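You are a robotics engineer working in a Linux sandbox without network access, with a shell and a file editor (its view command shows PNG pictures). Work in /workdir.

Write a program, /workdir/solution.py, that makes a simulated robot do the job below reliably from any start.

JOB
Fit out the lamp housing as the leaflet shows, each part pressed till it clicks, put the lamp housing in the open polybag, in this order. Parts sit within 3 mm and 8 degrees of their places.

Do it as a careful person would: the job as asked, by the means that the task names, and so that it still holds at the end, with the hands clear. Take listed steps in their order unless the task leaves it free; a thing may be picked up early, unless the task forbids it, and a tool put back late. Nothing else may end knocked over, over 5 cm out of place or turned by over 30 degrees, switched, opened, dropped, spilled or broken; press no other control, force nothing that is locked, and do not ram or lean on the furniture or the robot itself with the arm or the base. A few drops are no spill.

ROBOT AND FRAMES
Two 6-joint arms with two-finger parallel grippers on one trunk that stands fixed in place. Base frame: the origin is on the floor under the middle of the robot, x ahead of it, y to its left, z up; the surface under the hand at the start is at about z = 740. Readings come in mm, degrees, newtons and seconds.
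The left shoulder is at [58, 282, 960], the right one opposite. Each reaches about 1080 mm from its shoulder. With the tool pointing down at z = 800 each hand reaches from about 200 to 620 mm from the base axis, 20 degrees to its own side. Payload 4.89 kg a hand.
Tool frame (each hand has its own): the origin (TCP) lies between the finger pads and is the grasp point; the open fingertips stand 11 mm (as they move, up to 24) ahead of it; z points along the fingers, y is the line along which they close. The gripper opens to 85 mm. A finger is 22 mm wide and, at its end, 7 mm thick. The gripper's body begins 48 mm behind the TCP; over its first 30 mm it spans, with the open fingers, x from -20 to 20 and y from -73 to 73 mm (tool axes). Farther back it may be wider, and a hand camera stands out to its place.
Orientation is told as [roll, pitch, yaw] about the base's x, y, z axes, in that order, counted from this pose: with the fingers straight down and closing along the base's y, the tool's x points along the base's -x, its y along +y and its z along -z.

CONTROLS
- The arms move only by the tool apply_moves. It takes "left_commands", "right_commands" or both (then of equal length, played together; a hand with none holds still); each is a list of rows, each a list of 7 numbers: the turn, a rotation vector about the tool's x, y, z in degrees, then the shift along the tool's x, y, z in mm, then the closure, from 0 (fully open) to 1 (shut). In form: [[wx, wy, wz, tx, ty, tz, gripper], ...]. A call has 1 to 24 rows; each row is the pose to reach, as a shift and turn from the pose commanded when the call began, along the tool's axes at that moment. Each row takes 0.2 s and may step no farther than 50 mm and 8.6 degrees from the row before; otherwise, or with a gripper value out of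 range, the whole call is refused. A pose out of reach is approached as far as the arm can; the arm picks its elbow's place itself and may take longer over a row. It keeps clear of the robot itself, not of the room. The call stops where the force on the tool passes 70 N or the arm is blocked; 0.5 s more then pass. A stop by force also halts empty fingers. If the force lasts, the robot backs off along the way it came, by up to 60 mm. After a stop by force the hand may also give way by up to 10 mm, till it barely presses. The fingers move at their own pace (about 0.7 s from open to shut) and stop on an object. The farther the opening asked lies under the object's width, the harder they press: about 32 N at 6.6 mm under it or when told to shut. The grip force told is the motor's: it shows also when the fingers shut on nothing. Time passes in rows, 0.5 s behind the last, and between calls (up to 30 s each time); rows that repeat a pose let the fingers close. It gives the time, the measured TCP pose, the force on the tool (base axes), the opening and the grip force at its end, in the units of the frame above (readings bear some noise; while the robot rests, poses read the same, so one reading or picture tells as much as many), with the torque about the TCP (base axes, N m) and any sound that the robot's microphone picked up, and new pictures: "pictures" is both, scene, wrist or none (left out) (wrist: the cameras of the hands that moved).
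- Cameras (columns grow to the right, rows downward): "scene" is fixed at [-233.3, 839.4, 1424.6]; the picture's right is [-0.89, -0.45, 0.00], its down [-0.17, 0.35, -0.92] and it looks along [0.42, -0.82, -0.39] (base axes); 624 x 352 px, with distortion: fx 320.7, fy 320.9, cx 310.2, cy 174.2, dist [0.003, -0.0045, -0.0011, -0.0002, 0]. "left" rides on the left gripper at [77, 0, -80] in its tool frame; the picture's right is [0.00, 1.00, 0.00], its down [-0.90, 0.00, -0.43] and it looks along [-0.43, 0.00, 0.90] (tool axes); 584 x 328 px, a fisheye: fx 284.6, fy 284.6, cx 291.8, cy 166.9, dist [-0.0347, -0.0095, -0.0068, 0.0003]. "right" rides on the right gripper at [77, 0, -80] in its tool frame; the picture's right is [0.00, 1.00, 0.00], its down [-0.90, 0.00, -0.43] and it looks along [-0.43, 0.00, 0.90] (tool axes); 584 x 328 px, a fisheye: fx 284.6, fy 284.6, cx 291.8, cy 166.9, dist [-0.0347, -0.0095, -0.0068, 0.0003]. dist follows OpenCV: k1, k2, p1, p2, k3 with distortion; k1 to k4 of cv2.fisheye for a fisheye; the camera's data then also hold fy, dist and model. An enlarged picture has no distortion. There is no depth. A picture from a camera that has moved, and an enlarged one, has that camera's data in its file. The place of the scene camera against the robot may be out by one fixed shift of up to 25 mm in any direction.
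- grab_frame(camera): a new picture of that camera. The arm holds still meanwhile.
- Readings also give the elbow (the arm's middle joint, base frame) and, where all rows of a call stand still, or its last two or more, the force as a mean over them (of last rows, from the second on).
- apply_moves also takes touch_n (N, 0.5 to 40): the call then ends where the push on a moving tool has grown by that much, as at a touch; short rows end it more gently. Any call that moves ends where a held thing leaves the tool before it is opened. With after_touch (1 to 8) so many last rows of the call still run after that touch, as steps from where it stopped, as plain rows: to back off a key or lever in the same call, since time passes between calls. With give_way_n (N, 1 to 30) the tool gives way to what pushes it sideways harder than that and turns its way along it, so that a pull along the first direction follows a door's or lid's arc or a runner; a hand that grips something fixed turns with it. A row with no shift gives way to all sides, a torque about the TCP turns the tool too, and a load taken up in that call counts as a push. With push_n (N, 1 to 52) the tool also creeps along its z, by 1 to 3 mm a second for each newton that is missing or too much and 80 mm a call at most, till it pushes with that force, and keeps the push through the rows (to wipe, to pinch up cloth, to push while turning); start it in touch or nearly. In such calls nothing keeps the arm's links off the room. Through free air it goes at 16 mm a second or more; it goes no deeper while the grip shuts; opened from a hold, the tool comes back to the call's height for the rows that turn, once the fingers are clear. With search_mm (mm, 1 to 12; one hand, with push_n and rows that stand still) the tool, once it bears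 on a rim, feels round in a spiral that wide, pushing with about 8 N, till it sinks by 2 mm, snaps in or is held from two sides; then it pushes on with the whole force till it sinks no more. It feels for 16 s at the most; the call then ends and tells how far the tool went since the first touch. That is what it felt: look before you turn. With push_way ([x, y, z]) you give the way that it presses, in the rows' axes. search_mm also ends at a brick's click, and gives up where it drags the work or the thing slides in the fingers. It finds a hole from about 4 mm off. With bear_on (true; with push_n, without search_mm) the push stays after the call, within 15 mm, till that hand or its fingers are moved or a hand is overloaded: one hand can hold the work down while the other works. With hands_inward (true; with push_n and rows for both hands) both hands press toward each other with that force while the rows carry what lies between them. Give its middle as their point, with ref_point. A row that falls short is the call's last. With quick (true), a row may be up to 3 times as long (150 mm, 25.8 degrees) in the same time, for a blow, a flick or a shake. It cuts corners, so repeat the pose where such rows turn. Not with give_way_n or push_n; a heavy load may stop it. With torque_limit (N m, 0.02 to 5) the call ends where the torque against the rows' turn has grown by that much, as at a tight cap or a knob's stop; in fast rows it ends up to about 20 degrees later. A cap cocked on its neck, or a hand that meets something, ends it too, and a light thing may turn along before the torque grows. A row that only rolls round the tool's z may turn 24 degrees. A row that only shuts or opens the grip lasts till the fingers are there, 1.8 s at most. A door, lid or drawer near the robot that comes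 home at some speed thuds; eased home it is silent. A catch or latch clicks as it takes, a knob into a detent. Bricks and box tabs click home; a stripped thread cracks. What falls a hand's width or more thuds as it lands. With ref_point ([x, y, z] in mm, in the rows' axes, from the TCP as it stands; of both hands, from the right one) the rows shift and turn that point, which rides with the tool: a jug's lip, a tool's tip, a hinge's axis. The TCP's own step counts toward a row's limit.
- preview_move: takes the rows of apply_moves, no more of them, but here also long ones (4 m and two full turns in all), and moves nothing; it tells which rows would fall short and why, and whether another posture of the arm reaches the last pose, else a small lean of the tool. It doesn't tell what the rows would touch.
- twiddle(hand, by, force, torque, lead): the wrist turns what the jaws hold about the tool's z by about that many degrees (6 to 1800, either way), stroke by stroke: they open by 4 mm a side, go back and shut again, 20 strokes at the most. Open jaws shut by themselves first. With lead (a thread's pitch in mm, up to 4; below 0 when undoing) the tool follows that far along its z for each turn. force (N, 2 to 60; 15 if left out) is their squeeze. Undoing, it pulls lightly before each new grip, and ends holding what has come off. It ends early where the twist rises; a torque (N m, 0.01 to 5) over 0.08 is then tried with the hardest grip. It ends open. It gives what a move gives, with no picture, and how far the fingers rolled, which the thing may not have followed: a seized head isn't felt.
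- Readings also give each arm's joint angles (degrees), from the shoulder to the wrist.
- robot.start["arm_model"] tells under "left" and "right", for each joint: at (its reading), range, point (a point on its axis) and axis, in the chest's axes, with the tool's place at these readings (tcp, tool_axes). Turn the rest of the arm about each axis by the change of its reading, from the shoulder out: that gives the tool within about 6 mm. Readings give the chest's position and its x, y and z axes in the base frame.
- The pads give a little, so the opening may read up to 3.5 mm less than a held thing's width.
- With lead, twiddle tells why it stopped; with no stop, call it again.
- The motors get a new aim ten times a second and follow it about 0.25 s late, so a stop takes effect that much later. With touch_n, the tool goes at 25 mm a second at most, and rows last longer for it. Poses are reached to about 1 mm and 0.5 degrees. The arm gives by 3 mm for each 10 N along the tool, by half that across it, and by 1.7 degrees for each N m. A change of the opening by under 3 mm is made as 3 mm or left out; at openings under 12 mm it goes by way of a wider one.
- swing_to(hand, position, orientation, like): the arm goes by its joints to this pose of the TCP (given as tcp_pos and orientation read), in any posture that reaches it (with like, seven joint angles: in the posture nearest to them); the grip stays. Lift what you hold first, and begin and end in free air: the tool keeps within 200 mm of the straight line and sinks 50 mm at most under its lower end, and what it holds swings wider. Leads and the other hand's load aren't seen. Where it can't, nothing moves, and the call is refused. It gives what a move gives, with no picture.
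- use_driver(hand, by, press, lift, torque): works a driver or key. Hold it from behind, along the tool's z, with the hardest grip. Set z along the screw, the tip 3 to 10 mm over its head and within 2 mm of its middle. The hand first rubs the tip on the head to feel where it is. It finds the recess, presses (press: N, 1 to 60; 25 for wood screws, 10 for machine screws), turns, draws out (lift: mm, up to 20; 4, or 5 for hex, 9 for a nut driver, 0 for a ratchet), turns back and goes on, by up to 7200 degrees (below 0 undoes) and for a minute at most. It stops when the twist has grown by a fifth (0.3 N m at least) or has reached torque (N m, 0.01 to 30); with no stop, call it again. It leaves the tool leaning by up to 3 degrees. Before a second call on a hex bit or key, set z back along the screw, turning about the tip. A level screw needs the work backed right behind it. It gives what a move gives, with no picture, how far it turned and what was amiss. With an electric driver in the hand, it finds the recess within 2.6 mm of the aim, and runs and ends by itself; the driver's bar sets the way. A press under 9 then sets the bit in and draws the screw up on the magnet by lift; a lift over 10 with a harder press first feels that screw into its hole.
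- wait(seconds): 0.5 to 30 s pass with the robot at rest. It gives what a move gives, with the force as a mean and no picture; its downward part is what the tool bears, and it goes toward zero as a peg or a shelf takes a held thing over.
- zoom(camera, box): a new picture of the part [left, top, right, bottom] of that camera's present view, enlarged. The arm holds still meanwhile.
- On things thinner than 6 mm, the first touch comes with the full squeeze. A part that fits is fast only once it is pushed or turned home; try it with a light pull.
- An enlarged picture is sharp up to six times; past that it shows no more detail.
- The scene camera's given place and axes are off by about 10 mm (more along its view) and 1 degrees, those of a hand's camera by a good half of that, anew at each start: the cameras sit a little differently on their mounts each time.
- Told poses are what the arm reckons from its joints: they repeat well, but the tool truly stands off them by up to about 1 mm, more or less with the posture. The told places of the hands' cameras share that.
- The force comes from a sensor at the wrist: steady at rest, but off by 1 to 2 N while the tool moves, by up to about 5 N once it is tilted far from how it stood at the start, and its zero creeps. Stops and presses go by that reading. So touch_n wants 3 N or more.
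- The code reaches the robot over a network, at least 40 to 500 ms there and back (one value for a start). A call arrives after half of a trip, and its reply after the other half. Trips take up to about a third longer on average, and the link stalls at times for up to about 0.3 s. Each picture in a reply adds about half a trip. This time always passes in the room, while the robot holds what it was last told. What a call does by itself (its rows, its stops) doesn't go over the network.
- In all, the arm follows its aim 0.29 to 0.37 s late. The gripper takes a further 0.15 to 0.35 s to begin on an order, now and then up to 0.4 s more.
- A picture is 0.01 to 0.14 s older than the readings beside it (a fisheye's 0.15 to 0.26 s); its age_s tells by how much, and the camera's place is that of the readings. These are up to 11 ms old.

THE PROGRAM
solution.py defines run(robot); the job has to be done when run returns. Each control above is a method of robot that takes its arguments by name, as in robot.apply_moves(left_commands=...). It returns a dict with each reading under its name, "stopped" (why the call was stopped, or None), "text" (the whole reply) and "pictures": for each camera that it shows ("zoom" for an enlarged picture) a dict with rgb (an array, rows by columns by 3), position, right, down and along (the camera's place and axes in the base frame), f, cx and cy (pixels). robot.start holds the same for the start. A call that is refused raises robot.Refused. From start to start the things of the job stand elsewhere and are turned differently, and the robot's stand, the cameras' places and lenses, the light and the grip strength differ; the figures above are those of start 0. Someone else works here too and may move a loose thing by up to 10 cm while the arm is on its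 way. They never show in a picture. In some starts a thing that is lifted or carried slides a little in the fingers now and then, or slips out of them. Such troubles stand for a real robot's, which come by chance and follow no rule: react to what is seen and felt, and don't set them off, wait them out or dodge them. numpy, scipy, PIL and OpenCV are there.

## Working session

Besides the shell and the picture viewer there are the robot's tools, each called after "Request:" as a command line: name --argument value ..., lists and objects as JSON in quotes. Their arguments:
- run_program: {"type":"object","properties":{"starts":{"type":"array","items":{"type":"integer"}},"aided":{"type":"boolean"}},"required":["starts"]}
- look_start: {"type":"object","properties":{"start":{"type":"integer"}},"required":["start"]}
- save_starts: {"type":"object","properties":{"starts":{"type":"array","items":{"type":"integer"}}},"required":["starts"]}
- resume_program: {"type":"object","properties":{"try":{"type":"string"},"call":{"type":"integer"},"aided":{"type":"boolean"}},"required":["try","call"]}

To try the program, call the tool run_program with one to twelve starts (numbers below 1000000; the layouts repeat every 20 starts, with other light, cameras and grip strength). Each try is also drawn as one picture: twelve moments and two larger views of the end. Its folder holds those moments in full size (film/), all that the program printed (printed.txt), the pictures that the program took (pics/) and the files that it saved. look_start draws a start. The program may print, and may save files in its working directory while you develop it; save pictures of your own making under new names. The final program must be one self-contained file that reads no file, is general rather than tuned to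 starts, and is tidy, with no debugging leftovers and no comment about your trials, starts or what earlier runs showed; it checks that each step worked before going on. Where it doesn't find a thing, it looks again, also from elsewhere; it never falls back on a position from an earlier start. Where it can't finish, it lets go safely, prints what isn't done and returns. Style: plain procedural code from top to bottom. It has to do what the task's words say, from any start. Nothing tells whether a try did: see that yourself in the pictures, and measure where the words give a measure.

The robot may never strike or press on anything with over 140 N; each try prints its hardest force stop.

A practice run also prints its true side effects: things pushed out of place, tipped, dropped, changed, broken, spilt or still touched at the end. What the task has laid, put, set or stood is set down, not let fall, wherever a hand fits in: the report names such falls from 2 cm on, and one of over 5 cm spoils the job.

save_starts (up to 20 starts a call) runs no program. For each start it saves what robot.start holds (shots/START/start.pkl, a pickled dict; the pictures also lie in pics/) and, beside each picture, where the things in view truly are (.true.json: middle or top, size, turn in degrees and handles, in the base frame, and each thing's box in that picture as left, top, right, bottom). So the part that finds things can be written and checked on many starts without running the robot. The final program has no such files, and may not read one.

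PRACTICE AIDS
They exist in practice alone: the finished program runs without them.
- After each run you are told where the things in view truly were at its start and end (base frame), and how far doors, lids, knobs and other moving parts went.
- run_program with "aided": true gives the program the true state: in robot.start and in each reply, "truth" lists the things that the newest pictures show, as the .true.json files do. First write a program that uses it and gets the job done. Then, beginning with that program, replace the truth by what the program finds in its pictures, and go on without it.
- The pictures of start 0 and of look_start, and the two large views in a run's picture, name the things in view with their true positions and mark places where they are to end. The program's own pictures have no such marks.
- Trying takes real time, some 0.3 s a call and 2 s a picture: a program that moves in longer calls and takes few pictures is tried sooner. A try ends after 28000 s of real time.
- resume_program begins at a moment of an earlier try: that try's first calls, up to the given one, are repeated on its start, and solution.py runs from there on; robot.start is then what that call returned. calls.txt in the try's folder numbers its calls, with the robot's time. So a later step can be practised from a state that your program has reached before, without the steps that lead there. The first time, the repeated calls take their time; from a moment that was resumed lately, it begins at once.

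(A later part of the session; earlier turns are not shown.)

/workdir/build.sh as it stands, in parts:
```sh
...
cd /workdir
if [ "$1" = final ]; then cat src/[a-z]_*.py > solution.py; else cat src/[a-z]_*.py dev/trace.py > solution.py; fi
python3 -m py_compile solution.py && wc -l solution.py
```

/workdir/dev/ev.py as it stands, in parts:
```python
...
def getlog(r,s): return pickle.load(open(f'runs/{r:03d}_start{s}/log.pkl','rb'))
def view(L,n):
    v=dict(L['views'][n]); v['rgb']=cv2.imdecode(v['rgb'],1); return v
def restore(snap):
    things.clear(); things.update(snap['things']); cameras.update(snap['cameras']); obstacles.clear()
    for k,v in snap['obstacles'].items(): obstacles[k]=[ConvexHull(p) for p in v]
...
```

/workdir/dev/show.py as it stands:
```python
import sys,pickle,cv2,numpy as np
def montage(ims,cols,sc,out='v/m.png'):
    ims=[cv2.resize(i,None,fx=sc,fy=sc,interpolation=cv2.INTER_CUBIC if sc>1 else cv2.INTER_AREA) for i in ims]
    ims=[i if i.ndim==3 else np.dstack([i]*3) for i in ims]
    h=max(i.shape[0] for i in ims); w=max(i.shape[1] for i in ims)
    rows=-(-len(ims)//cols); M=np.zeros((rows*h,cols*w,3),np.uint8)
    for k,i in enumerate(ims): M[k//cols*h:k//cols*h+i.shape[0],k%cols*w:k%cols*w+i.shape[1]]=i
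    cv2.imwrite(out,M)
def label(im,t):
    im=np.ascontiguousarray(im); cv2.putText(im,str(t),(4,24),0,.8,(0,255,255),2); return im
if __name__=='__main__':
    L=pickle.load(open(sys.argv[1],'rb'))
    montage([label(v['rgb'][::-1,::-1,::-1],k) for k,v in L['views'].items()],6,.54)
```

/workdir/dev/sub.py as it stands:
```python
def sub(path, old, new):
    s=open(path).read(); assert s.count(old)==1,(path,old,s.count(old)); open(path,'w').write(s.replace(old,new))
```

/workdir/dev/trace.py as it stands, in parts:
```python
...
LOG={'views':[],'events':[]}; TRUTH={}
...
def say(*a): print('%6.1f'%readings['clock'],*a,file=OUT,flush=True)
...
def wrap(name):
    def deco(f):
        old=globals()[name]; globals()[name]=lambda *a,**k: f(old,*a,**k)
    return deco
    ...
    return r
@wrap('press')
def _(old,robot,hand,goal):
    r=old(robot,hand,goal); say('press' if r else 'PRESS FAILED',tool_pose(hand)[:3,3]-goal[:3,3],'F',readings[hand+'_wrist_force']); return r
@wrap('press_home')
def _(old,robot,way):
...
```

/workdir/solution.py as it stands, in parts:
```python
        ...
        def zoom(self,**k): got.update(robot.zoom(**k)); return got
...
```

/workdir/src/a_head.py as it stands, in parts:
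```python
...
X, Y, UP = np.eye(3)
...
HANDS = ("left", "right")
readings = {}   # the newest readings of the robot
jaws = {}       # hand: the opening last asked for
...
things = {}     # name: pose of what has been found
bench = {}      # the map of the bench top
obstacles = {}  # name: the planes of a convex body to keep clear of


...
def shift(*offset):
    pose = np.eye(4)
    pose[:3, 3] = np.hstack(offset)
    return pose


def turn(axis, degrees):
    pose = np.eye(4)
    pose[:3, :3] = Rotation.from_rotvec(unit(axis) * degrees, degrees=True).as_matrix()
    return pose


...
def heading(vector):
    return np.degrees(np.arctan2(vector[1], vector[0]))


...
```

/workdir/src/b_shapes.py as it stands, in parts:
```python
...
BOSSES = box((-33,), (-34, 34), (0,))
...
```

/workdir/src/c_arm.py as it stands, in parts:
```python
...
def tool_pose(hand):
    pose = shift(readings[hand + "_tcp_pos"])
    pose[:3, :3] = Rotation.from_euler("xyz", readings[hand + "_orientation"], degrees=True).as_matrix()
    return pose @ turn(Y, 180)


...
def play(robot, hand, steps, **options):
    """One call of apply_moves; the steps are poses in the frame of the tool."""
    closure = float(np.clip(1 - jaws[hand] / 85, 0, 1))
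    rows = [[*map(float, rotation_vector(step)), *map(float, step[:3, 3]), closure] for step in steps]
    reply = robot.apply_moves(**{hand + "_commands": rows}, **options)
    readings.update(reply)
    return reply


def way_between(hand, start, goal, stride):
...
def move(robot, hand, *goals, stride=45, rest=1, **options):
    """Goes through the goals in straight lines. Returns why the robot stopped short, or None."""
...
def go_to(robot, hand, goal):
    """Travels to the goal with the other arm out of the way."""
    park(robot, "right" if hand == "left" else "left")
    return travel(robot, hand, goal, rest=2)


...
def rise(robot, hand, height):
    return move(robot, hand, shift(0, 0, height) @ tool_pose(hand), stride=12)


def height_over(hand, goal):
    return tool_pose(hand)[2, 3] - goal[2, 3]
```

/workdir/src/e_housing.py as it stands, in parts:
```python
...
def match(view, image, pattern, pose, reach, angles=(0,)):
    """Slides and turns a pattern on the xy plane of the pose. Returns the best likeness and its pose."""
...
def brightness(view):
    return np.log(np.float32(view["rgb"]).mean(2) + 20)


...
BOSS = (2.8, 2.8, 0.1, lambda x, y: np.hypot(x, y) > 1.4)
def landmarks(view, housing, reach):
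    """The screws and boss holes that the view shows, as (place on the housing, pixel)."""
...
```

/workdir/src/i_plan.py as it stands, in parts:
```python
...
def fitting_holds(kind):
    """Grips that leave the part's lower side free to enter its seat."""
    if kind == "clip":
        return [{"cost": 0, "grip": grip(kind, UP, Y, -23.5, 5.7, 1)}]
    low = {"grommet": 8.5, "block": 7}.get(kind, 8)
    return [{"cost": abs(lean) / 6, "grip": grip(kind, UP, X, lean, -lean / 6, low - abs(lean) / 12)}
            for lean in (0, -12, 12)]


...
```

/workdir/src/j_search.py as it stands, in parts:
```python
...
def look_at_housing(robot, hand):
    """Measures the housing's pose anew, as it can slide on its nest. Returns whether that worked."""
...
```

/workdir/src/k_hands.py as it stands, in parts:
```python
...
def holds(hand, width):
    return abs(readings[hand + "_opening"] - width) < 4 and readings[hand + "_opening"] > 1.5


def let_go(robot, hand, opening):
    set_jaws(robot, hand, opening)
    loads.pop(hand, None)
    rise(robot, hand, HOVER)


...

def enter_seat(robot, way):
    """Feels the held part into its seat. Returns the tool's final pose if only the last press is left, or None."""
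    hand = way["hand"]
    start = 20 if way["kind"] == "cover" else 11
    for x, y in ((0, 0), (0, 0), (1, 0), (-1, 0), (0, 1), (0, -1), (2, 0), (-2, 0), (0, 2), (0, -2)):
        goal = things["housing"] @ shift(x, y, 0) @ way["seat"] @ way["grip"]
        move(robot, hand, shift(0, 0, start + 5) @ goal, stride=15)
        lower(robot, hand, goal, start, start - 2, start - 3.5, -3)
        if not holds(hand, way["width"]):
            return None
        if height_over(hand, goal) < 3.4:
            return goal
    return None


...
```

```bash
cd /workdir && sed -n 145,175p runs/021_start41/calls.txt | cut -c1-250; awk '$1>300 && $1<330' runs/021_start41/trace.txt; grep -h "lower.* 1[0-9]\.[0-9 ]\] F" runs/02[01]_start*/trace.txt | wc -l;  grep  "lower.* 1[0-9]\.[0-9 ]\] F" runs/02[01]_start*/trace.txt
```

```text
145 292.7 s apply_moves
146 294.4 s apply_moves
147 300.4 s apply_moves
148 300.4 s zoom
149 302.1 s apply_moves
150 303.6 s apply_moves
151 305.1 s apply_moves
152 306.2 s apply_moves
153 307.4 s apply_moves
154 308.5 s apply_moves
155 309.9 s apply_moves
156 311.0 s apply_moves
157 312.3 s apply_moves
158 313.4 s apply_moves
159 314.7 s apply_moves
160 315.8 s apply_moves
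161 317.1 s apply_moves
162 318.3 s apply_moves
163 319.4 s apply_moves
164 321.0 s apply_moves
165 322.1 s apply_moves
166 323.3 s apply_moves
167 324.4 s apply_moves
168 325.5 s apply_moves
169 326.6 s apply_moves
170 327.7 s apply_moves
171 328.8 s apply_moves
172 330.3 s apply_moves
173 332.1 s apply_moves
174 336.6 s apply_moves
175 336.6 s zoom
 300.4 housing True [0.9 1.5] 0.5 views [44]
 305.1    lower [ 0.7 -0.1 13.4] F [-1.9, -0.2, 1.9] touch
 307.4    lower [-0.5 -0.2 13.3] F [-0.8, -0.4, 1.7] touch
 309.9    lower [ 0.  -0.1 12.9] F [-1.6, -0.4, 2.3] touch
 312.3    lower [ 0.2  0.4 13.4] F [-1.8, -0.8, 1.9] touch
 314.7    lower [ 0.1  0.2 13.9] F [-1.1, -1.0, 2.5] touch
 321.0    lower [0.5 0.  0.2] F [-1.8, -0.5, 2.0] touch
 327.7    ! right [ 763.5 -192.3  811.5] F [-6.3, -0.6, 17.8] o 13.4 ['heard: snap']
 328.8 press [ 0.3  0.  -1.2] F [-2.2, 0.3, 3.0]
160
runs/021_start40/trace.txt: 207.4    lower [-0.7 -0.1 13.4] F [0.4, 1.3, 0.0] touch
runs/021_start41/trace.txt: 305.1    lower [ 0.7 -0.1 13.4] F [-1.9, -0.2, 1.9] touch
runs/021_start41/trace.txt: 307.4    lower [-0.5 -0.2 13.3] F [-0.8, -0.4, 1.7] touch
runs/021_start41/trace.txt: 309.9    lower [ 0.  -0.1 12.9] F [-1.6, -0.4, 2.3] touch
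runs/021_start41/trace.txt: 312.3    lower [ 0.2  0.4 13.4] F [-1.8, -0.8, 1.9] touch
runs/021_start41/trace.txt: 314.7    lower [ 0.1  0.2 13.9] F [-1.1, -1.0, 2.5] touch
runs/021_start46/trace.txt: 724.9    lower [-0.4 -0.  16.3] F [0.3, -0.7, 1.0] touch
runs/021_start46/trace.txt: 732.2    lower [-0.6 -0.1 16.1] F [0.6, -1.1, 0.9] touch
runs/021_start46/trace.txt: 739.5    lower [ 0.4 -0.7 16.3] F [0.6, -0.6, 1.4] touch
runs/021_start46/trace.txt: 746.9    lower [-0.2  0.1 16.2] F [1.1, -0.4, 1.8] touch
runs/021_start46/trace.txt: 754.6    lower [ 0.2 -0.6 16. ] F [0.7, -0.4, 0.8] touch
runs/021_start46/trace.txt: 762.1    lower [-0.1  0.2 16.2] F [0.5, -0.4, 0.5] touch
runs/021_start46/trace.txt: 769.5    lower [ 0.1 -0.1 16.1] F [0.2, 0.1, 0.4] touch
runs/021_start46/trace.txt: 777.0    lower [-0.1  0.2 16.1] F [0.8, -0.7, 0.6] touch
runs/021_start46/trace.txt: 784.3    lower [-0.5  0.4 16.4] F [0.4, -0.4, 0.6] touch
runs/021_start46/trace.txt: 791.9    lower [-0.2  0.2 16. ] F [0.6, -0.4, 0.9] touch
runs/021_start46/trace.txt: 862.7    lower [ 0.  -0.5 16.2] F [-0.7, 0.0, 0.5] touch
runs/021_start46/trace.txt: 870.0    lower [ 0.4  0.4 16.2] F [-0.2, -0.2, 0.9] touch
runs/021_start46/trace.txt: 877.5    lower [-0.3 -0.7 16.1] F [-0.6, 0.0, 0.9] touch
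runs/021_start46/trace.txt: 885.2    lower [ 0.4 -0.5 16.2] F [-0.8, -0.2, 1.1] touch
runs/021_start46/trace.txt: 892.6    lower [ 0.6 -0.  16.1] F [-1.1, -0.1, 0.8] touch
runs/021_start46/trace.txt: 900.1    lower [-0.3 -0.2 16. ] F [-1.3, -0.4, 0.9] touch
runs/021_start46/trace.txt: 907.7    lower [-0.2  0.5 16.1] F [-0.6, -0.2, 1.3] touch
runs/021_start46/trace.txt: 915.3    lower [ 0.   0.1 16.2] F [-1.1, -0.5, 0.8] touch
runs/021_start46/trace.txt: 923.0    lower [ 0.7  0.2 16.2] F [-0.1, -0.1, 0.5] touch
runs/021_start46/trace.txt: 930.2    lower [ 0.6 -0.3 16.1] F [-0.3, -0.7, 0.6] touch
runs/021_start46/trace.txt:1000.6    lower [ 0.2  0.2 15.9] F [0.9, -0.2, 1.0] touch
runs/021_start46/trace.txt:1008.2    lower [-0.5  0.4 16. ] F [0.3, -0.5, 0.9] touch
runs/021_start46/trace.txt:1015.7    lower [ 0.5 -0.4 16. ] F [0.4, 0.0, 0.8] touch
runs/021_start46/trace.txt:1023.2    lower [ 0.7 -0.1 15.9] F [0.4, 0.0, 0.9] touch
runs/021_start46/trace.txt:1030.6    lower [-0.2  0.1 15.9] F [0.3, -0.8, 1.2] touch
runs/021_start46/trace.txt:1038.0    lower [ 0.7 -0.4 16.1] F [0.7, -0.1, 0.8] touch
runs/021_start46/trace.txt:1045.3    lower [-0.  -0.3 16. ] F [0.4, 0.2, 1.2] touch
runs/021_start46/trace.txt:1052.7    lower [-0.   0.6 16.1] F [0.6, -0.5, 1.4] touch
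runs/021_start46/trace.txt:1060.2    lower [-0.2 -0.3 16.3] F [1.0, 0.1, 0.8] touch
runs/021_start46/trace.txt:1067.7    lower [-0.1  0.  16.1] F [0.5, -0.1, 0.9] touch
runs/021_start46/trace.txt:1137.0    lower [-0.1  0.9 16.2] F [-1.1, -0.5, 0.6] touch
runs/021_start46/trace.txt:1144.4    lower [ 0.2  0.6 16.4] F [-1.2, -0.1, 1.3] touch
runs/021_start46/trace.txt:1151.7    lower [ 0.1  0.3 16.2] F [-0.4, -0.5, 0.3] touch
runs/021_start46/trace.txt:1159.3    lower [-0.2  0.1 16.1] F [-0.7, -0.5, 0.6] touch
runs/021_start46/trace.txt:1166.6    lower [-0.2  0.3 16. ] F [-0.8, -0.7, 0.9] touch
runs/021_start46/trace.txt:1171.1    lower [-0.1  0.2 19.6] F [-0.5, -0.2, 0.2] touch
runs/021_start46/trace.txt:1175.7    lower [-0.2 -0.2 19.6] F [-0.3, -0.5, -0.1] touch
runs/021_start46/trace.txt:1180.1    lower [-0.4 -0.3 19.7] F [-0.6, -0.6, 0.6] touch
runs/021_start46/trace.txt:1184.9    lower [-0.2  0.4 19.6] F [-0.6, -0.1, 0.3] touch
runs/021_start46/trace.txt:1189.4    lower [-0.4 -0.4 19.8] F [-0.5, -0.4, 0.5] touch
runs/021_start46/trace.txt:1258.5    lower [ 0.3 -0.2 16.2] F [1.2, -0.2, 0.3] touch
runs/021_start46/trace.txt:1266.0    lower [ 0.4  0.1 16. ] F [0.4, -0.4, 0.9] touch
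runs/021_start46/trace.txt:1273.3    lower [ 0.   0.5 16.1] F [1.0, -0.1, 1.3] touch
runs/021_start46/trace.txt:1281.0    lower [ 0.   0.1 16.1] F [0.6, -0.6, 1.0] touch
runs/021_start46/trace.txt:1288.4    lower [-0.  -0.  16.2] F [0.4, -0.2, 0.6] touch
runs/021_start46/trace.txt:1295.7    lower [ 0.9  0.3 16.1] F [0.6, 0.6, 1.1] touch
runs/021_start46/trace.txt:1302.2    lower [-0.1 -0.2 16.2] F [0.9, 0.2, 0.5] touch
runs/021_start46/trace.txt:1309.7    lower [ 0.6  0.1 16.3] F [0.2, 0.6, 0.2] touch
runs/021_start46/trace.txt:1317.1    lower [ 0.3  0.8 16. ] F [0.3, -0.4, 0.4] touch
runs/021_start46/trace.txt:1324.6    lower [ 0.  -0.1 16. ] F [1.1, -0.6, 1.0] touch
runs/021_start46/trace.txt:1420.6    lower [ 0.3  0.6 18.2] F [-0.3, -0.2, 1.4] touch
runs/021_start46/trace.txt:1428.2    lower [ 0.5  0.4 18.2] F [0.3, -0.1, 1.1] touch
runs/021_start46/trace.txt:1434.2    lower [ 0.3 -0.1 18.1] F [0.2, 0.1, 0.9] touch
runs/021_start46/trace.txt:1441.5    lower [-0.3 -0.1 18.2] F [-0.2, 0.8, 1.6] touch
runs/021_start46/trace.txt:1449.0    lower [ 0.1  0.2 18.2] F [0.4, -0.7, 1.3] touch
runs/021_start46/trace.txt:1454.9    lower [-0.1  0.1 18. ] F [0.0, -0.1, 1.1] touch
runs/021_start46/trace.txt:1461.1    lower [-0.  -0.1 18.1] F [0.1, 0.3, 0.7] touch
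runs/021_start46/trace.txt:1467.2    lower [ 0.3  0.2 18.1] F [0.2, 0.0, 1.5] touch
runs/021_start46/trace.txt:1473.4    lower [-0.1 -0.4 18.2] F [0.1, -0.4, 1.2] touch
runs/021_start46/trace.txt:1481.1    lower [ 0.2  0.1 18. ] F [0.3, -0.1, 1.7] touch
runs/021_start46/trace.txt:1585.4    lower [ 0.   0.7 16.2] F [0.1, -0.1, 1.5] touch
runs/021_start46/trace.txt:1592.9    lower [-0.4 -0.2 16.1] F [0.9, -0.5, 0.9] touch
runs/021_start46/trace.txt:1600.6    lower [-0.1  0.  16.1] F [0.8, -0.8, 1.9] touch
runs/021_start46/trace.txt:1608.1    lower [ 0.   0.2 16.1] F [0.2, 0.4, 1.8] touch
runs/021_start46/trace.txt:1615.6    lower [-0.1 -0.4 16.2] F [0.2, -0.6, 0.6] touch
runs/021_start46/trace.txt:1622.9    lower [ 0.7 -0.6 15.9] F [-0.1, 0.3, 0.5] touch
runs/021_start46/trace.txt:1630.4    lower [ 0.5  0.2 16. ] F [0.6, 0.3, 1.6] touch
runs/021_start46/trace.txt:1637.9    lower [-0.4  0.6 16.2] F [-0.1, -0.1, 1.1] touch
runs/021_start46/trace.txt:1645.4    lower [ 0.  -0.1 16.2] F [0.0, -0.2, 1.6] touch
runs/021_start46/trace.txt:1652.8    lower [-0.1 -0.5 16.3] F [0.6, 0.0, 1.4] touch
runs/021_start46/trace.txt:1723.4    lower [-0.5 -0.1 19.3] F [0.0, -0.8, -0.5] touch
runs/021_start46/trace.txt:1729.4    lower [-0.4 -0.2 19.1] F [-0.3, -0.3, 0.4] touch
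runs/021_start46/trace.txt:1735.5    lower [ 0.2 -0.2 19.3] F [0.3, -0.7, 0.4] touch
runs/021_start46/trace.txt:1741.8    lower [ 0.1  0.1 19.1] F [-0.7, -0.5, -0.1] touch
runs/021_start46/trace.txt:1748.0    lower [-0.2 -0.4 19.2] F [-0.2, -0.2, 0.7] touch
runs/021_start46/trace.txt:1754.1    lower [-0.5 -0.1 19.4] F [-0.3, -0.3, 0.2] touch
runs/021_start46/trace.txt:1759.9    lower [-0.4 -0.3 19.2] F [-0.4, -0.2, -0.2] touch
runs/021_start46/trace.txt:1764.4    lower [-0.3  0.3 19.3] F [-0.4, -0.7, -0.4] touch
runs/021_start46/trace.txt:1770.6    lower [ 0.3  0.4 19.3] F [-0.6, -0.2, 0.1] touch
runs/021_start46/trace.txt:1776.5    lower [-0.1  0.2 19.2] F [-0.4, -0.1, 0.3] touch
runs/021_start46/trace.txt:1869.7    lower [-0.   0.1 16. ] F [-0.5, -0.7, 0.4] touch
runs/021_start46/trace.txt:1877.3    lower [-0.3  0.4 16. ] F [-0.6, -0.6, 0.2] touch
runs/021_start46/trace.txt:1884.9    lower [ 0.1  0.3 16. ] F [0.0, -0.5, 0.2] touch
runs/021_start46/trace.txt:1892.5    lower [-0.2 -0.  16.1] F [-0.3, -0.1, 0.0] touch
runs/021_start46/trace.txt:1899.8    lower [ 0.7  0.1 16.2] F [-0.5, 0.3, 0.6] touch
runs/021_start46/trace.txt:1907.4    lower [-0.8  0.2 16.3] F [-0.2, -0.8, 0.5] touch
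runs/021_start46/trace.txt:1914.7    lower [ 0.4 -0.4 16.2] F [-0.2, -0.4, 0.7] touch
runs/021_start46/trace.txt:1922.3    lower [ 0.2 -0.4 16.2] F [0.1, 0.1, 0.5] touch
runs/021_start46/trace.txt:1929.8    lower [ 0.1  0.1 16.1] F [0.0, -0.1, 0.2] touch
runs/021_start46/trace.txt:1937.3    lower [-0.1  0.4 16.3] F [0.0, -0.2, -0.1] touch
runs/021_start46/trace.txt:2007.4    lower [ 0.5 -0.7 16. ] F [0.0, -0.2, 1.5] touch
runs/021_start46/trace.txt:2014.8    lower [-0.4  0.7 16.1] F [0.0, -0.5, 1.0] touch
runs/021_start46/trace.txt:2022.1    lower [ 0.  -0.1 15.9] F [0.0, -0.3, 2.0] touch
runs/021_start46/trace.txt:2029.7    lower [ 0.6  0.2 15.9] F [0.6, 0.3, 1.6] touch
runs/021_start46/trace.txt:2037.2    lower [-0.3 -0.2 15.9] F [0.4, -0.7, 1.1] touch
runs/021_start46/trace.txt:2044.7    lower [ 0.2  0.7 16.1] F [-0.2, -0.3, 1.8] touch
runs/021_start46/trace.txt:2052.0    lower [ 0.   0.  16.1] F [0.7, -0.2, 0.8] touch
runs/021_start46/trace.txt:2059.6    lower [ 0.4  0.1 16.1] F [0.0, -0.2, 1.1] touch
runs/021_start46/trace.txt:2067.1    lower [-0.3 -0.1 15.9] F [0.1, -0.4, 1.3] touch
runs/021_start46/trace.txt:2074.7    lower [ 0.3  0.1 16. ] F [0.0, 0.2, 1.0] touch
runs/021_start46/trace.txt:2171.4    lower [-0.4 -0.2 18.2] F [0.2, -0.9, 1.9] touch
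runs/021_start46/trace.txt:2177.5    lower [ 0.1  0.  18. ] F [-0.5, 0.0, 1.5] touch
runs/021_start46/trace.txt:2185.5    lower [-0.4  0.  18.2] F [0.4, -0.5, 1.9] touch
runs/021_start46/trace.txt:2192.0    lower [-0.7  0.1 18.1] F [-0.6, 0.3, 1.5] touch
runs/021_start46/trace.txt:2198.2    lower [ 0.  -0.3 18.1] F [0.6, 0.7, 2.1] touch
runs/021_start46/trace.txt:2204.2    lower [ 0.3  0.1 18. ] F [0.3, -0.4, 1.6] touch
runs/021_start46/trace.txt:2211.7    lower [ 0.2 -0.5 18. ] F [-0.6, 0.2, 1.9] touch
runs/021_start46/trace.txt:2217.9    lower [-0.5  0.  18.2] F [0.4, -0.5, 1.8] touch
runs/021_start46/trace.txt:2223.7    lower [ 0.5  0.5 18.2] F [0.3, -1.0, 1.9] touch
runs/021_start46/trace.txt:2230.1    lower [-0.4  0.3 18.1] F [0.0, 0.4, 1.5] touch
runs/021_start46/trace.txt:2328.4    lower [ 0.2  0.3 16.1] F [0.8, 0.4, 1.9] touch
runs/021_start46/trace.txt:2335.7    lower [ 0.3  0.1 16. ] F [0.7, 0.0, 0.4] touch
runs/021_start46/trace.txt:2343.0    lower [ 0.2  0.2 16.1] F [0.3, -0.4, 1.6] touch
runs/021_start46/trace.txt:2350.4    lower [-0.4  0.1 16. ] F [0.2, -0.2, 1.1] touch
runs/021_start46/trace.txt:2357.7    lower [-0.2  1.  16. ] F [0.5, -0.6, 1.0] touch
runs/021_start46/trace.txt:2365.2    lower [ 0.6  0.7 16. ] F [0.2, -0.1, 0.8] touch
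runs/021_start46/trace.txt:2372.9    lower [ 0.1  0.1 16.3] F [0.5, -0.4, 1.0] touch
runs/021_start46/trace.txt:2380.3    lower [-0.3  0.2 16.2] F [0.7, -0.3, 1.1] touch
runs/021_start46/trace.txt:2387.6    lower [-0.   0.3 16.1] F [0.7, -0.4, 0.6] touch
runs/021_start46/trace.txt:2395.1    lower [-0.4  0.5 16. ] F [0.8, 0.0, 1.1] touch
runs/021_start46/trace.txt:2465.5    lower [ 0.2  0.5 16.3] F [-0.2, -0.7, 0.8] touch
runs/021_start46/trace.txt:2473.3    lower [-0.4 -0.1 16.3] F [0.3, -0.5, 0.2] touch
runs/021_start46/trace.txt:2480.6    lower [-0.1  0.1 16. ] F [0.1, -0.6, 0.7] touch
runs/021_start46/trace.txt:2487.9    lower [ 0.4 -0.6 16. ] F [-0.6, -0.7, 0.5] touch
runs/021_start46/trace.txt:2495.6    lower [-0.1  0.1 16. ] F [0.0, -0.7, 0.4] touch
runs/021_start46/trace.txt:2503.1    lower [ 0.9 -0.1 16. ] F [-0.1, -1.3, 0.3] touch
runs/021_start46/trace.txt:2510.8    lower [ 0.1 -0.6 16.1] F [0.5, -0.7, 0.7] touch
runs/021_start46/trace.txt:2518.2    lower [ 0.4 -0.5 16. ] F [-0.2, -0.5, 0.3] touch
runs/021_start46/trace.txt:2525.8    lower [ 0.5 -0.1 16.1] F [0.5, -0.8, 0.2] touch
runs/021_start46/trace.txt:2533.4    lower [ 0.3 -0.1 16. ] F [0.3, -0.5, 0.6] touch
runs/021_start46/trace.txt:2609.3    lower [ 0.5 -0.7 15.7] F [1.3, -0.5, 1.4] touch
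runs/021_start46/trace.txt:2616.9    lower [ 0.1 -0.1 15.8] F [0.5, -0.5, 0.0] touch
runs/021_start46/trace.txt:2624.5    lower [-0.  -0.1 15.9] F [0.9, -0.1, 0.6] touch
runs/021_start46/trace.txt:2631.9    lower [-0.2 -0.  15.8] F [1.3, -0.6, 1.0] touch
runs/021_start46/trace.txt:2639.5    lower [ 0.7  0.7 15.9] F [0.4, -0.7, 0.3] touch
runs/021_start46/trace.txt:2647.2    lower [-0.  -0.3 15.7] F [0.7, 0.1, 1.2] touch
runs/021_start46/trace.txt:2654.7    lower [ 0.4 -0.  15.8] F [0.6, -0.8, 0.6] touch
runs/021_start46/trace.txt:2662.3    lower [ 0.1 -0.  16. ] F [0.7, -0.3, 0.4] touch
runs/021_start46/trace.txt:2669.9    lower [ 0.6  0.3 15.7] F [0.6, -0.5, 0.9] touch
runs/021_start46/trace.txt:2677.3    lower [-0.2 -0.1 15.8] F [0.9, -0.6, 1.4] touch
runs/021_start46/trace.txt:2750.6    lower [-0.   0.6 16.1] F [-0.2, -0.8, 1.4] touch
runs/021_start46/trace.txt:2757.9    lower [ 0.2  0.3 16.2] F [-0.2, -0.2, 0.8] touch
runs/021_start46/trace.txt:2765.4    lower [ 0.2 -0.4 16.1] F [0.4, -0.4, 1.1] touch
runs/021_start46/trace.txt:2772.8    lower [-0.3 -0.2 16.2] F [0.0, -0.5, 1.7] touch
runs/021_start46/trace.txt:2780.2    lower [ 0.7  0.3 16.1] F [-0.3, -0.3, 1.0] touch
runs/021_start46/trace.txt:2787.7    lower [ 0.1  0.5 16. ] F [-0.3, -0.9, 1.0] touch
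runs/021_start46/trace.txt:2795.3    lower [-0.  -0.2 16. ] F [0.0, -0.6, 1.2] touch
runs/021_start46/trace.txt:2802.7    lower [-0.2  0.5 16.2] F [0.0, -0.6, 1.1] touch
runs/021_start46/trace.txt:2810.1    lower [ 0.9 -0.4 16. ] F [-0.2, -0.4, 1.0] touch
runs/021_start46/trace.txt:2817.7    lower [-0.3 -0.2 16.1] F [-0.1, 0.2, 1.5] touch
runs/021_start47/trace.txt: 225.4    lower [-0.1  0.2 14. ] F [0.1, 0.6, 1.3] touch
runs/021_start48/trace.txt: 590.0    lower [-0.6  0.  10. ] F [-1.0, -0.8, 0.2] touch
runs/021_start48/trace.txt: 595.3    lower [-0.2  0.1 10. ] F [-0.7, 0.2, 0.7] touch
runs/021_start50/trace.txt: 258.2    lower [ 0.3  0.4 13.5] F [2.2, 0.5, 0.5] touch
```

```bash
cd /workdir && cat > dev/e30.py <<'EOF'

def run(robot):
    readings.update(robot.start); hand='right'; jaws[hand]=0
    np.set_printoptions(precision=1,suppress=True,linewidth=200)
    P=tool_pose(hand); print('start',P[:3,3],readings[hand+'_wrist_force'],readings[hand+'_orientation'])
    G=shift(0,0,-16)@P
    for rep in range(2):
      for stride in (2.5,1):
        move(robot,hand,shift(0,0,16)@G,stride=15); f0=readings[hand+'_wrist_force']
        s=move(robot,hand,shift(0,0,9)@G,stride=stride,touch_n=3.5); print(stride,f0,'->',height_over(hand,G).round(1),readings[hand+'_wrist_force'],s)
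    move(robot,hand,shift(0,0,16)@G,stride=15,rest=3)
    for h in range(15,3,-1):
        move(robot,hand,shift(0,0,h)@G,stride=15,rest=2); print(h,height_over(hand,G).round(1),readings[hand+'_wrist_force'],readings[hand+'_torque'])
EOF
cat src/a_head.py src/b_shapes.py src/c_arm.py dev/e30.py > solution.py
```

```text
(no output)
```

Request:
resume_program --try "021_start41" --call 150

```text
start 41: the program ran to its end; ended at 332 s after 21 calls; force stops 0; side effects: bag clip is still touched; picture: runs/022_start41/film.png
truly, at the start (base frame, mm): spring clip middle [902.0, 322.0, 747.0], turned 16.0 degrees; spring clip middle [632.0, 4.0, 747.0], turned -157.0 degrees; cable grommet middle [867.0, -59.0, 749.0], turned 52.0 degrees; terminal block middle [833.0, 240.0, 748.0], turned 48.0 degrees; terminal cover middle [871.0, 53.0, 751.0], turned -121.0 degrees; lamp driver middle [939.0, 137.0, 751.0], turned 124.0 degrees; lamp housing middle [762.0, -100.0, 802.0], turned -90.0 degrees; open polybag middle [762.0, -390.0, 779.0]
truly, at the end (base frame, mm): spring clip middle [763.0, -175.0, 799.0], turned -90.0 degrees; spring clip middle [762.0, -21.0, 794.0], turned 90.0 degrees; cable grommet middle [867.0, -59.0, 749.0], turned 52.0 degrees; terminal block middle [833.0, 240.0, 748.0], turned 48.0 degrees; terminal cover middle [871.0, 53.0, 751.0], turned -121.0 degrees; lamp driver middle [939.0, 137.0, 751.0], turned 124.0 degrees; lamp housing middle [762.0, -98.0, 802.0], turned -90.0 degrees; open polybag middle [762.0, -390.0, 779.0]; leaflet middle [1098.0, -10.0, 873.0], turned -94.0 degrees
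start [ 762.6 -191.1  829.2] [-2.1, -0.6, 1.5] [0.2, 25.1, -89.6]
2.5 [-2.0, -0.7, 1.4] -> 13.3 [-1.1, -0.5, 2.3] stopped in row 4 (right hand): the force on the tool changed by as much as was asked; the commanded pose now lies on the row's line, as far along as the tool got
1 [-0.9, -0.2, 0.6] -> 13.4 [-0.6, -1.1, 1.7] stopped in row 6 (right hand): the force on the tool changed by as much as was asked; the commanded pose now lies on the row's line, as far along as the tool got
2.5 [-1.1, 0.5, 1.5] -> 12.5 [-1.4, -0.2, 1.8] stopped in row 4 (right hand): the force on the tool changed by as much as was asked; the commanded pose now lies on the row's line, as far along as the tool got
1 [-1.2, 0.1, 1.2] -> 12.5 [-1.0, 0.3, 1.2] stopped in row 8 (right hand): the force on the tool changed by as much as was asked; the commanded pose now lies on the row's line, as far along as the tool got
15 15.2 [-1.0, 0.2, 1.4] [-0.1, -0.13, 0.0]
14 13.5 [-1.5, -0.3, 1.7] [-0.05, -0.18, -0.02]
13 13.5 [-1.4, -0.3, 1.8] [-0.05, -0.17, -0.03]
12 11.7 [-1.0, -0.7, 1.3] [0.02, -0.12, 0.01]
11 11.7 [-1.3, -0.5, 1.2] [0.01, -0.15, 0.0]
10 9.7 [-0.4, -0.1, 1.4] [-0.06, -0.03, 0.06]
9 8.5 [-1.0, -0.1, 1.8] [-0.08, -0.11, 0.02]
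8 8.5 [-0.8, -0.2, 1.6] [-0.05, -0.08, 0.03]
7 6.5 [-0.9, -0.1, 2.0] [-0.1, -0.1, 0.02]
6 6.1 [-1.5, -0.3, 1.6] [-0.03, -0.19, -0.02]
5 5.3 [-1.0, -0.3, 1.6] [-0.05, -0.11, 0.01]
4 4.1 [-1.2, -0.4, 1.6] [-0.04, -0.15, 0.02]
```

```bash
cd /workdir && cat > dev/e30.py <<'EOF'

def run(robot):
    readings.update(robot.start); hand='right'; jaws[hand]=0
    np.set_printoptions(precision=1,suppress=True,linewidth=200)
    P=tool_pose(hand)
    G=shift(0,0,-16)@P
    for top,n in ((16,3.5),(16,5),(16,7),(22,3.5),(30,3.5),(45,3.5),(14,3.5),(11,3.5),(16,3.5)):
        move(robot,hand,shift(0,0,top)@G,stride=15); f0=readings[hand+'_wrist_force']
        s=move(robot,hand,shift(0,0,6)@G,stride=2.5,touch_n=n); print(top,n,f0,'->',tool_pose(hand)[:3,3]-G[:3,3],readings[hand+'_wrist_force'],s and s[:18])
    move(robot,hand,shift(0,0,13)@G,stride=15,rest=3)
    r=robot.zoom(camera='right',box=[200,100,380,280])
    cv2.imwrite('z.png',r['pictures']['zoom']['rgb'][...,::-1])
EOF
cat src/a_head.py src/b_shapes.py src/c_arm.py dev/e30.py > solution.py
```

```text
(no output)
```

Request:
resume_program --try "021_start41" --call 150

```text
start 41: the program ran to its end; ended at 334 s after 20 calls; force stops 0; side effects: bag clip is still touched; picture: runs/023_start41/film.png
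truly, at the start (base frame, mm): spring clip middle [902.0, 322.0, 747.0], turned 16.0 degrees; spring clip middle [632.0, 4.0, 747.0], turned -157.0 degrees; cable grommet middle [867.0, -59.0, 749.0], turned 52.0 degrees; terminal block middle [833.0, 240.0, 748.0], turned 48.0 degrees; terminal cover middle [871.0, 53.0, 751.0], turned -121.0 degrees; lamp driver middle [939.0, 137.0, 751.0], turned 124.0 degrees; lamp housing middle [762.0, -100.0, 802.0], turned -90.0 degrees; open polybag middle [762.0, -390.0, 779.0]
truly, at the end (base frame, mm): spring clip middle [762.0, -175.0, 808.0], turned -90.0 degrees; spring clip middle [762.0, -22.0, 794.0], turned 90.0 degrees; cable grommet middle [867.0, -59.0, 749.0], turned 52.0 degrees; terminal block middle [833.0, 240.0, 748.0], turned 48.0 degrees; terminal cover middle [871.0, 53.0, 751.0], turned -121.0 degrees; lamp driver middle [939.0, 137.0, 751.0], turned 124.0 degrees; lamp housing middle [762.0, -99.0, 802.0], turned -90.0 degrees; open polybag middle [762.0, -390.0, 779.0]; leaflet middle [1098.0, -10.0, 873.0], turned -94.0 degrees
16 3.5 [-2.3, -0.6, 1.5] -> [ 0.1 -0.4 13.4] [-0.9, 0.0, 2.4] stopped in row 4 (
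16 5 [-0.9, 0.0, 0.6] -> [-0.1 -0.4 12.8] [-1.5, -0.3, 1.4] stopped in row 3 (
16 7 [-1.9, -0.8, 1.6] -> [ 0.2  0.2 12.1] [-1.1, 0.2, 0.7] stopped in row 5 (
22 3.5 [-1.1, -0.1, 0.4] -> [-0.2  0.   5.8] [-1.0, 0.2, 1.8] None
30 3.5 [-1.1, 0.3, 0.6] -> [0.3 0.  6.4] [-1.1, -0.2, 1.5] None
45 3.5 [-2.1, -0.1, 0.7] -> [-0.5 -0.2  6.5] [-1.6, 0.0, 1.5] None
14 3.5 [-0.9, -0.1, 0.3] -> [-0.1  0.   6.4] [-1.5, 0.0, 1.9] None
11 3.5 [-1.4, 1.0, 0.7] -> [-0.1  0.   6.2] [-1.5, 0.1, 1.2] None
16 3.5 [-1.6, 0.2, 0.8] -> [ 0.  -0.1  6.2] [-1.3, 0.3, 2.2] None
```

View /workdir/runs/023_start41/z.png

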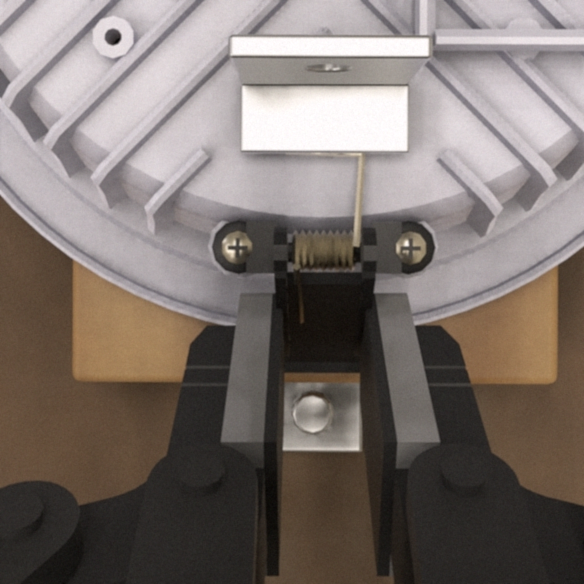

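```bash
cd /workdir && python3 - <<'EOF'
import sys; sys.path.insert(0,'dev')
from sub import sub
sub('src/a_head.py','''obstacles = {}  # name: the planes of a convex body to keep clear of
''','''obstacles = {}  # name: the convex pieces of a body to keep clear of
clicks = []     # True for each part heard to snap in, False for each heard to pop out again
''')
sub('src/c_arm.py','''    readings.update(reply)
    return reply
''','''    readings.update(reply)
    clicks.extend(sound == "snap" for sound in ("snap", "pop") if sound in reply["text"])
    return reply
''')
sub('src/i_plan.py','-23.5, 5.7, 1)','-23.5, 6.9, 1)')
s=open('src/k_hands.py').read()
i=s.index('def enter_seat')
s=s[:i]+'''def push_of(hand):
    return readings[hand + "_wrist_force"][2]


def clicked():
    return clicks[-1:] == [True]


def feel_seat(robot, way, offset):
    """Sinks toward the seat, aiming this far off, until the part meets something.

    Returns how high over the seat that is, and the force read before.
    """
    hand, top = way["hand"], 23 if way["kind"] == "cover" else 15
    goal = things["housing"] @ shift(offset, 0) @ way["seat"] @ way["grip"]
    move(robot, hand, shift(0, 0, top) @ goal, stride=12, rest=3)
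    unloaded = push_of(hand)
    for height in range(top - 2, -4, -2):
        move(robot, hand, shift(0, 0, height) @ goal, rest=2)
        if push_of(hand) - unloaded > 3 or clicked():
            break
    return height_over(hand, goal), unloaded


def press(robot, hand, unloaded, depth):
    """Presses straight down by this depth at most, a little harder each time, until the part clicks; then eases off."""
    down, start = tool_pose(hand)[:3, :3].T @ -UP, tool_pose(hand)
    for _ in range(20):
        if clicked() or push_of(hand) - unloaded > 34 or height_over(hand, start) < -depth:
            break
        play(robot, hand, [shift(1.5 * down)] * 2)
    play(robot, hand, [shift(-max(0, push_of(hand) - unloaded) / 3.6 * down)] * 2)


def press_home(robot, way):
    """Carries the held part to its seat and presses it in. Returns whether it clicked; if not, it is lifted again."""
    hand, contacts = way["hand"], {}
    go_to(robot, hand, shift(0, 0, 60) @ things["housing"] @ way["seat"] @ way["grip"])
    if not holds(hand, way["width"]) or not look_at_housing(robot, hand):
        return False
    go_to(robot, hand, shift(0, 0, 50) @ things["housing"] @ way["seat"] @ way["grip"])
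    clicks.clear()
    # A high contact means the rim, or a part that has slid in the fingers: feel around, then take the lowest.
    for offset in ((0, 0), (1, 0), (-1, 0), (0, 1), (0, -1), None):
        height, unloaded = feel_seat(robot, way, offset or min(contacts, key=contacts.get))
        contacts[offset] = height
        if not holds(hand, way["width"]):
            break
        if clicked() or height < (3.2 if offset else 9):
            press(robot, hand, unloaded, height + 3.5)
            break
    if clicked():
        let_go(robot, hand, way["width"] + 9)
    else:
        rise(robot, hand, 50)
    return clicked()


'''
open('src/k_hands.py','w').write(s)
sub('dev/trace.py','''@wrap('press')
def _(old,robot,hand,goal):
    r=old(robot,hand,goal); say('press' if r else 'PRESS FAILED',tool_pose(hand)[:3,3]-goal[:3,3],'F',readings[hand+'_wrist_force']); return r
''','''@wrap('feel_seat')
def _(old,robot,way,offset):
    r=old(robot,way,offset); hand=way['hand']; LOG['goal']=things['housing']@way['seat']@way['grip']
    say('   lower',tool_pose(hand)[:3,3]-LOG['goal'][:3,3],'%.0fN'%(push_of(hand)-r[1])); return r
@wrap('press')
def _(old,robot,hand,unloaded,depth):
    old(robot,hand,unloaded,depth); say('press' if clicked() else 'PRESS FAILED',tool_pose(hand)[:3,3]-LOG['goal'][:3,3],'F',readings[hand+'_wrist_force'])
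''')
EOF
cat > dev/t14.py <<'EOF'
from ev import *
# yaw ambiguity: landmarks met for both orientations
for s in range(40,52):
    L=getlog(21,s); snap=L['events'][0][-1] if L['events'] else None
    vs=[view(L,n) for n in range(len(L['views']))]
    if snap is None: print(s,'no snap'); continue
    restore(snap); H=things['housing']
    near=[v for v in vs[:30] if norm(v['told'][:3,3]-H[:3,3])<275][:10]
    out=[]
    for hand in HANDS:
      for flip in (0,180):
        P=H@turn(UP,flip)
        out.append('%s %d: '%(hand[0],flip)+' '.join('%.2f'%match(v,brightness(v),BOSS,P@shift(b),1.5)[0] for v in near if v['hand']==hand for b in BOSSES))
    print(s,round(heading(H[:3,0]))); print('\n'.join(out[:2]))
EOF
python3 dev/t14.py
```

```text
40 0
l 0: 0.89 0.90 0.89 0.88 0.87 0.90 0.88 0.90 0.87 0.86
l 180: 0.68 0.49 0.59 0.36 0.36 0.48 0.65 0.55 0.59 0.43
41 0
l 0: 0.90 0.91 0.90 0.91 0.89 0.91 0.86 0.91 0.91 0.90
l 180: 0.20 0.61 0.62 0.61 0.39 0.41 0.39 0.64 0.25 0.63
42 0
l 0: 0.91 0.90 0.91 0.90 0.90 0.91 0.90 0.90 0.88 0.88
l 180: 0.27 0.49 0.37 0.63 0.34 0.59 0.32 0.61 0.31 0.60
43 0
l 0: 0.91 0.91 0.91 0.91 0.92 0.92 0.90 0.89 0.91 0.89
l 180: 0.56 0.49 0.61 0.34 0.33 0.40 0.70 0.51 0.61 0.33
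44 0
l 0: 0.92 0.92 0.91 0.90 0.91 0.92 0.89 0.90 0.89 0.88
l 180: 0.39 0.50 0.51 0.37 0.21 0.51 0.58 0.59 0.47 0.36
45 0
l 0: 0.92 0.92 0.92 0.90 0.90 0.91 0.90 0.90 0.88 0.88
l 180: 0.44 0.44 0.61 0.32 0.26 0.58 0.26 0.60 0.39 0.42
46 0
l 0: 0.89 0.87 0.91 0.89 0.89 0.90 0.89 0.89 0.85 0.89 0.91 0.90 0.89 0.89 0.88 0.90 0.89 0.88 0.87 0.87
l 180: 0.58 0.15 0.49 0.53 0.54 0.48 0.69 0.30 0.62 0.11 0.57 0.23 0.49 0.45 0.60 0.44 0.67 0.16 0.61 0.25
47 0
l 0: 0.89 0.89 0.89 0.88 0.87 0.89 0.87 0.89 0.86 0.87
l 180: 0.34 0.61 0.57 0.58 0.39 0.47 0.28 0.63 0.30 0.70
48 0
l 0: 0.92 0.90 0.88 0.91 0.92 0.91 0.90 0.91 0.90 0.87
l 180: 0.28 0.52 0.63 0.10 0.20 0.57 0.26 0.57 0.42 0.41
49 0
l 0: 0.90 0.91 0.90 0.90 0.90 0.90 0.90 0.90 0.87 0.88
l 180: 0.42 0.39 0.45 0.39 0.27 0.46 0.66 0.47 0.60 0.46
50 -180
l 0: 0.45 0.50 0.63 0.69 0.48 0.50 0.47 0.51 0.27 0.66
l 180: 0.88 0.90 0.90 0.88 0.88 0.89 0.88 0.90 0.85 0.87
51 180
l 0: 0.42 0.39 0.51 0.39 0.26 0.45 0.68 0.52 0.49 0.35
l 180: 0.90 0.90 0.90 0.90 0.88 0.91 0.89 0.89 0.85 0.85
```

```bash
cd /workdir && cat > dev/t15.py <<'EOF'
from ev import *
import collections
C=collections.Counter()
for s in range(40,50):
    L=getlog(21,s)
    for e in L['events']:
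        if e[0]=='housing' and not (s==46 and e[1]=='cover' and e[2][0]>85):
            restore(e[-1]); v=view(L,e[2][0]); m=landmarks(v,things['housing'],1.5)
            C[(e[1],v['hand'],len(e[2]),len(m))]+=1
for k in sorted(C,key=str): print(k,C[k])
EOF
python3 dev/t15.py; python3 dev/ev.py 21:48:housingdriver 21:45:housingdriver 21:47:housingdriver
```

```text
('block', 'left', 1, 4) 1
('block', 'left', 1, 5) 1
('block', 'left', 1, 6) 4
('block', 'left', 2, 3) 2
('clip', 'left', 1, 3) 3
('clip', 'left', 1, 4) 2
('clip', 'left', 1, 5) 3
('clip', 'left', 1, 6) 4
('clip', 'left', 2, 1) 1
('clip', 'left', 2, 2) 2
('clip', 'left', 2, 3) 2
('clip', 'right', 1, 4) 1
('clip', 'right', 1, 5) 1
('cover', 'left', 1, 4) 1
('cover', 'left', 1, 5) 1
('cover', 'left', 1, 6) 3
('cover', 'left', 2, 2) 1
('cover', 'left', 2, 3) 2
('cover', 'right', 1, 6) 1
('driver', 'left', 1, 3) 1
('driver', 'left', 1, 6) 2
('driver', 'left', 2, 0) 1
('driver', 'left', 2, 2) 4
('driver', 'right', 1, 5) 1
('driver', 'right', 1, 6) 2
('grommet', 'left', 1, 3) 1
('grommet', 'left', 1, 6) 5
('grommet', 'left', 2, 2) 1
('grommet', 'right', 1, 4) 1
(None, 'right', 1, 4) 1
(None, 'right', 1, 5) 1
(None, 'right', 1, 6) 5
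```

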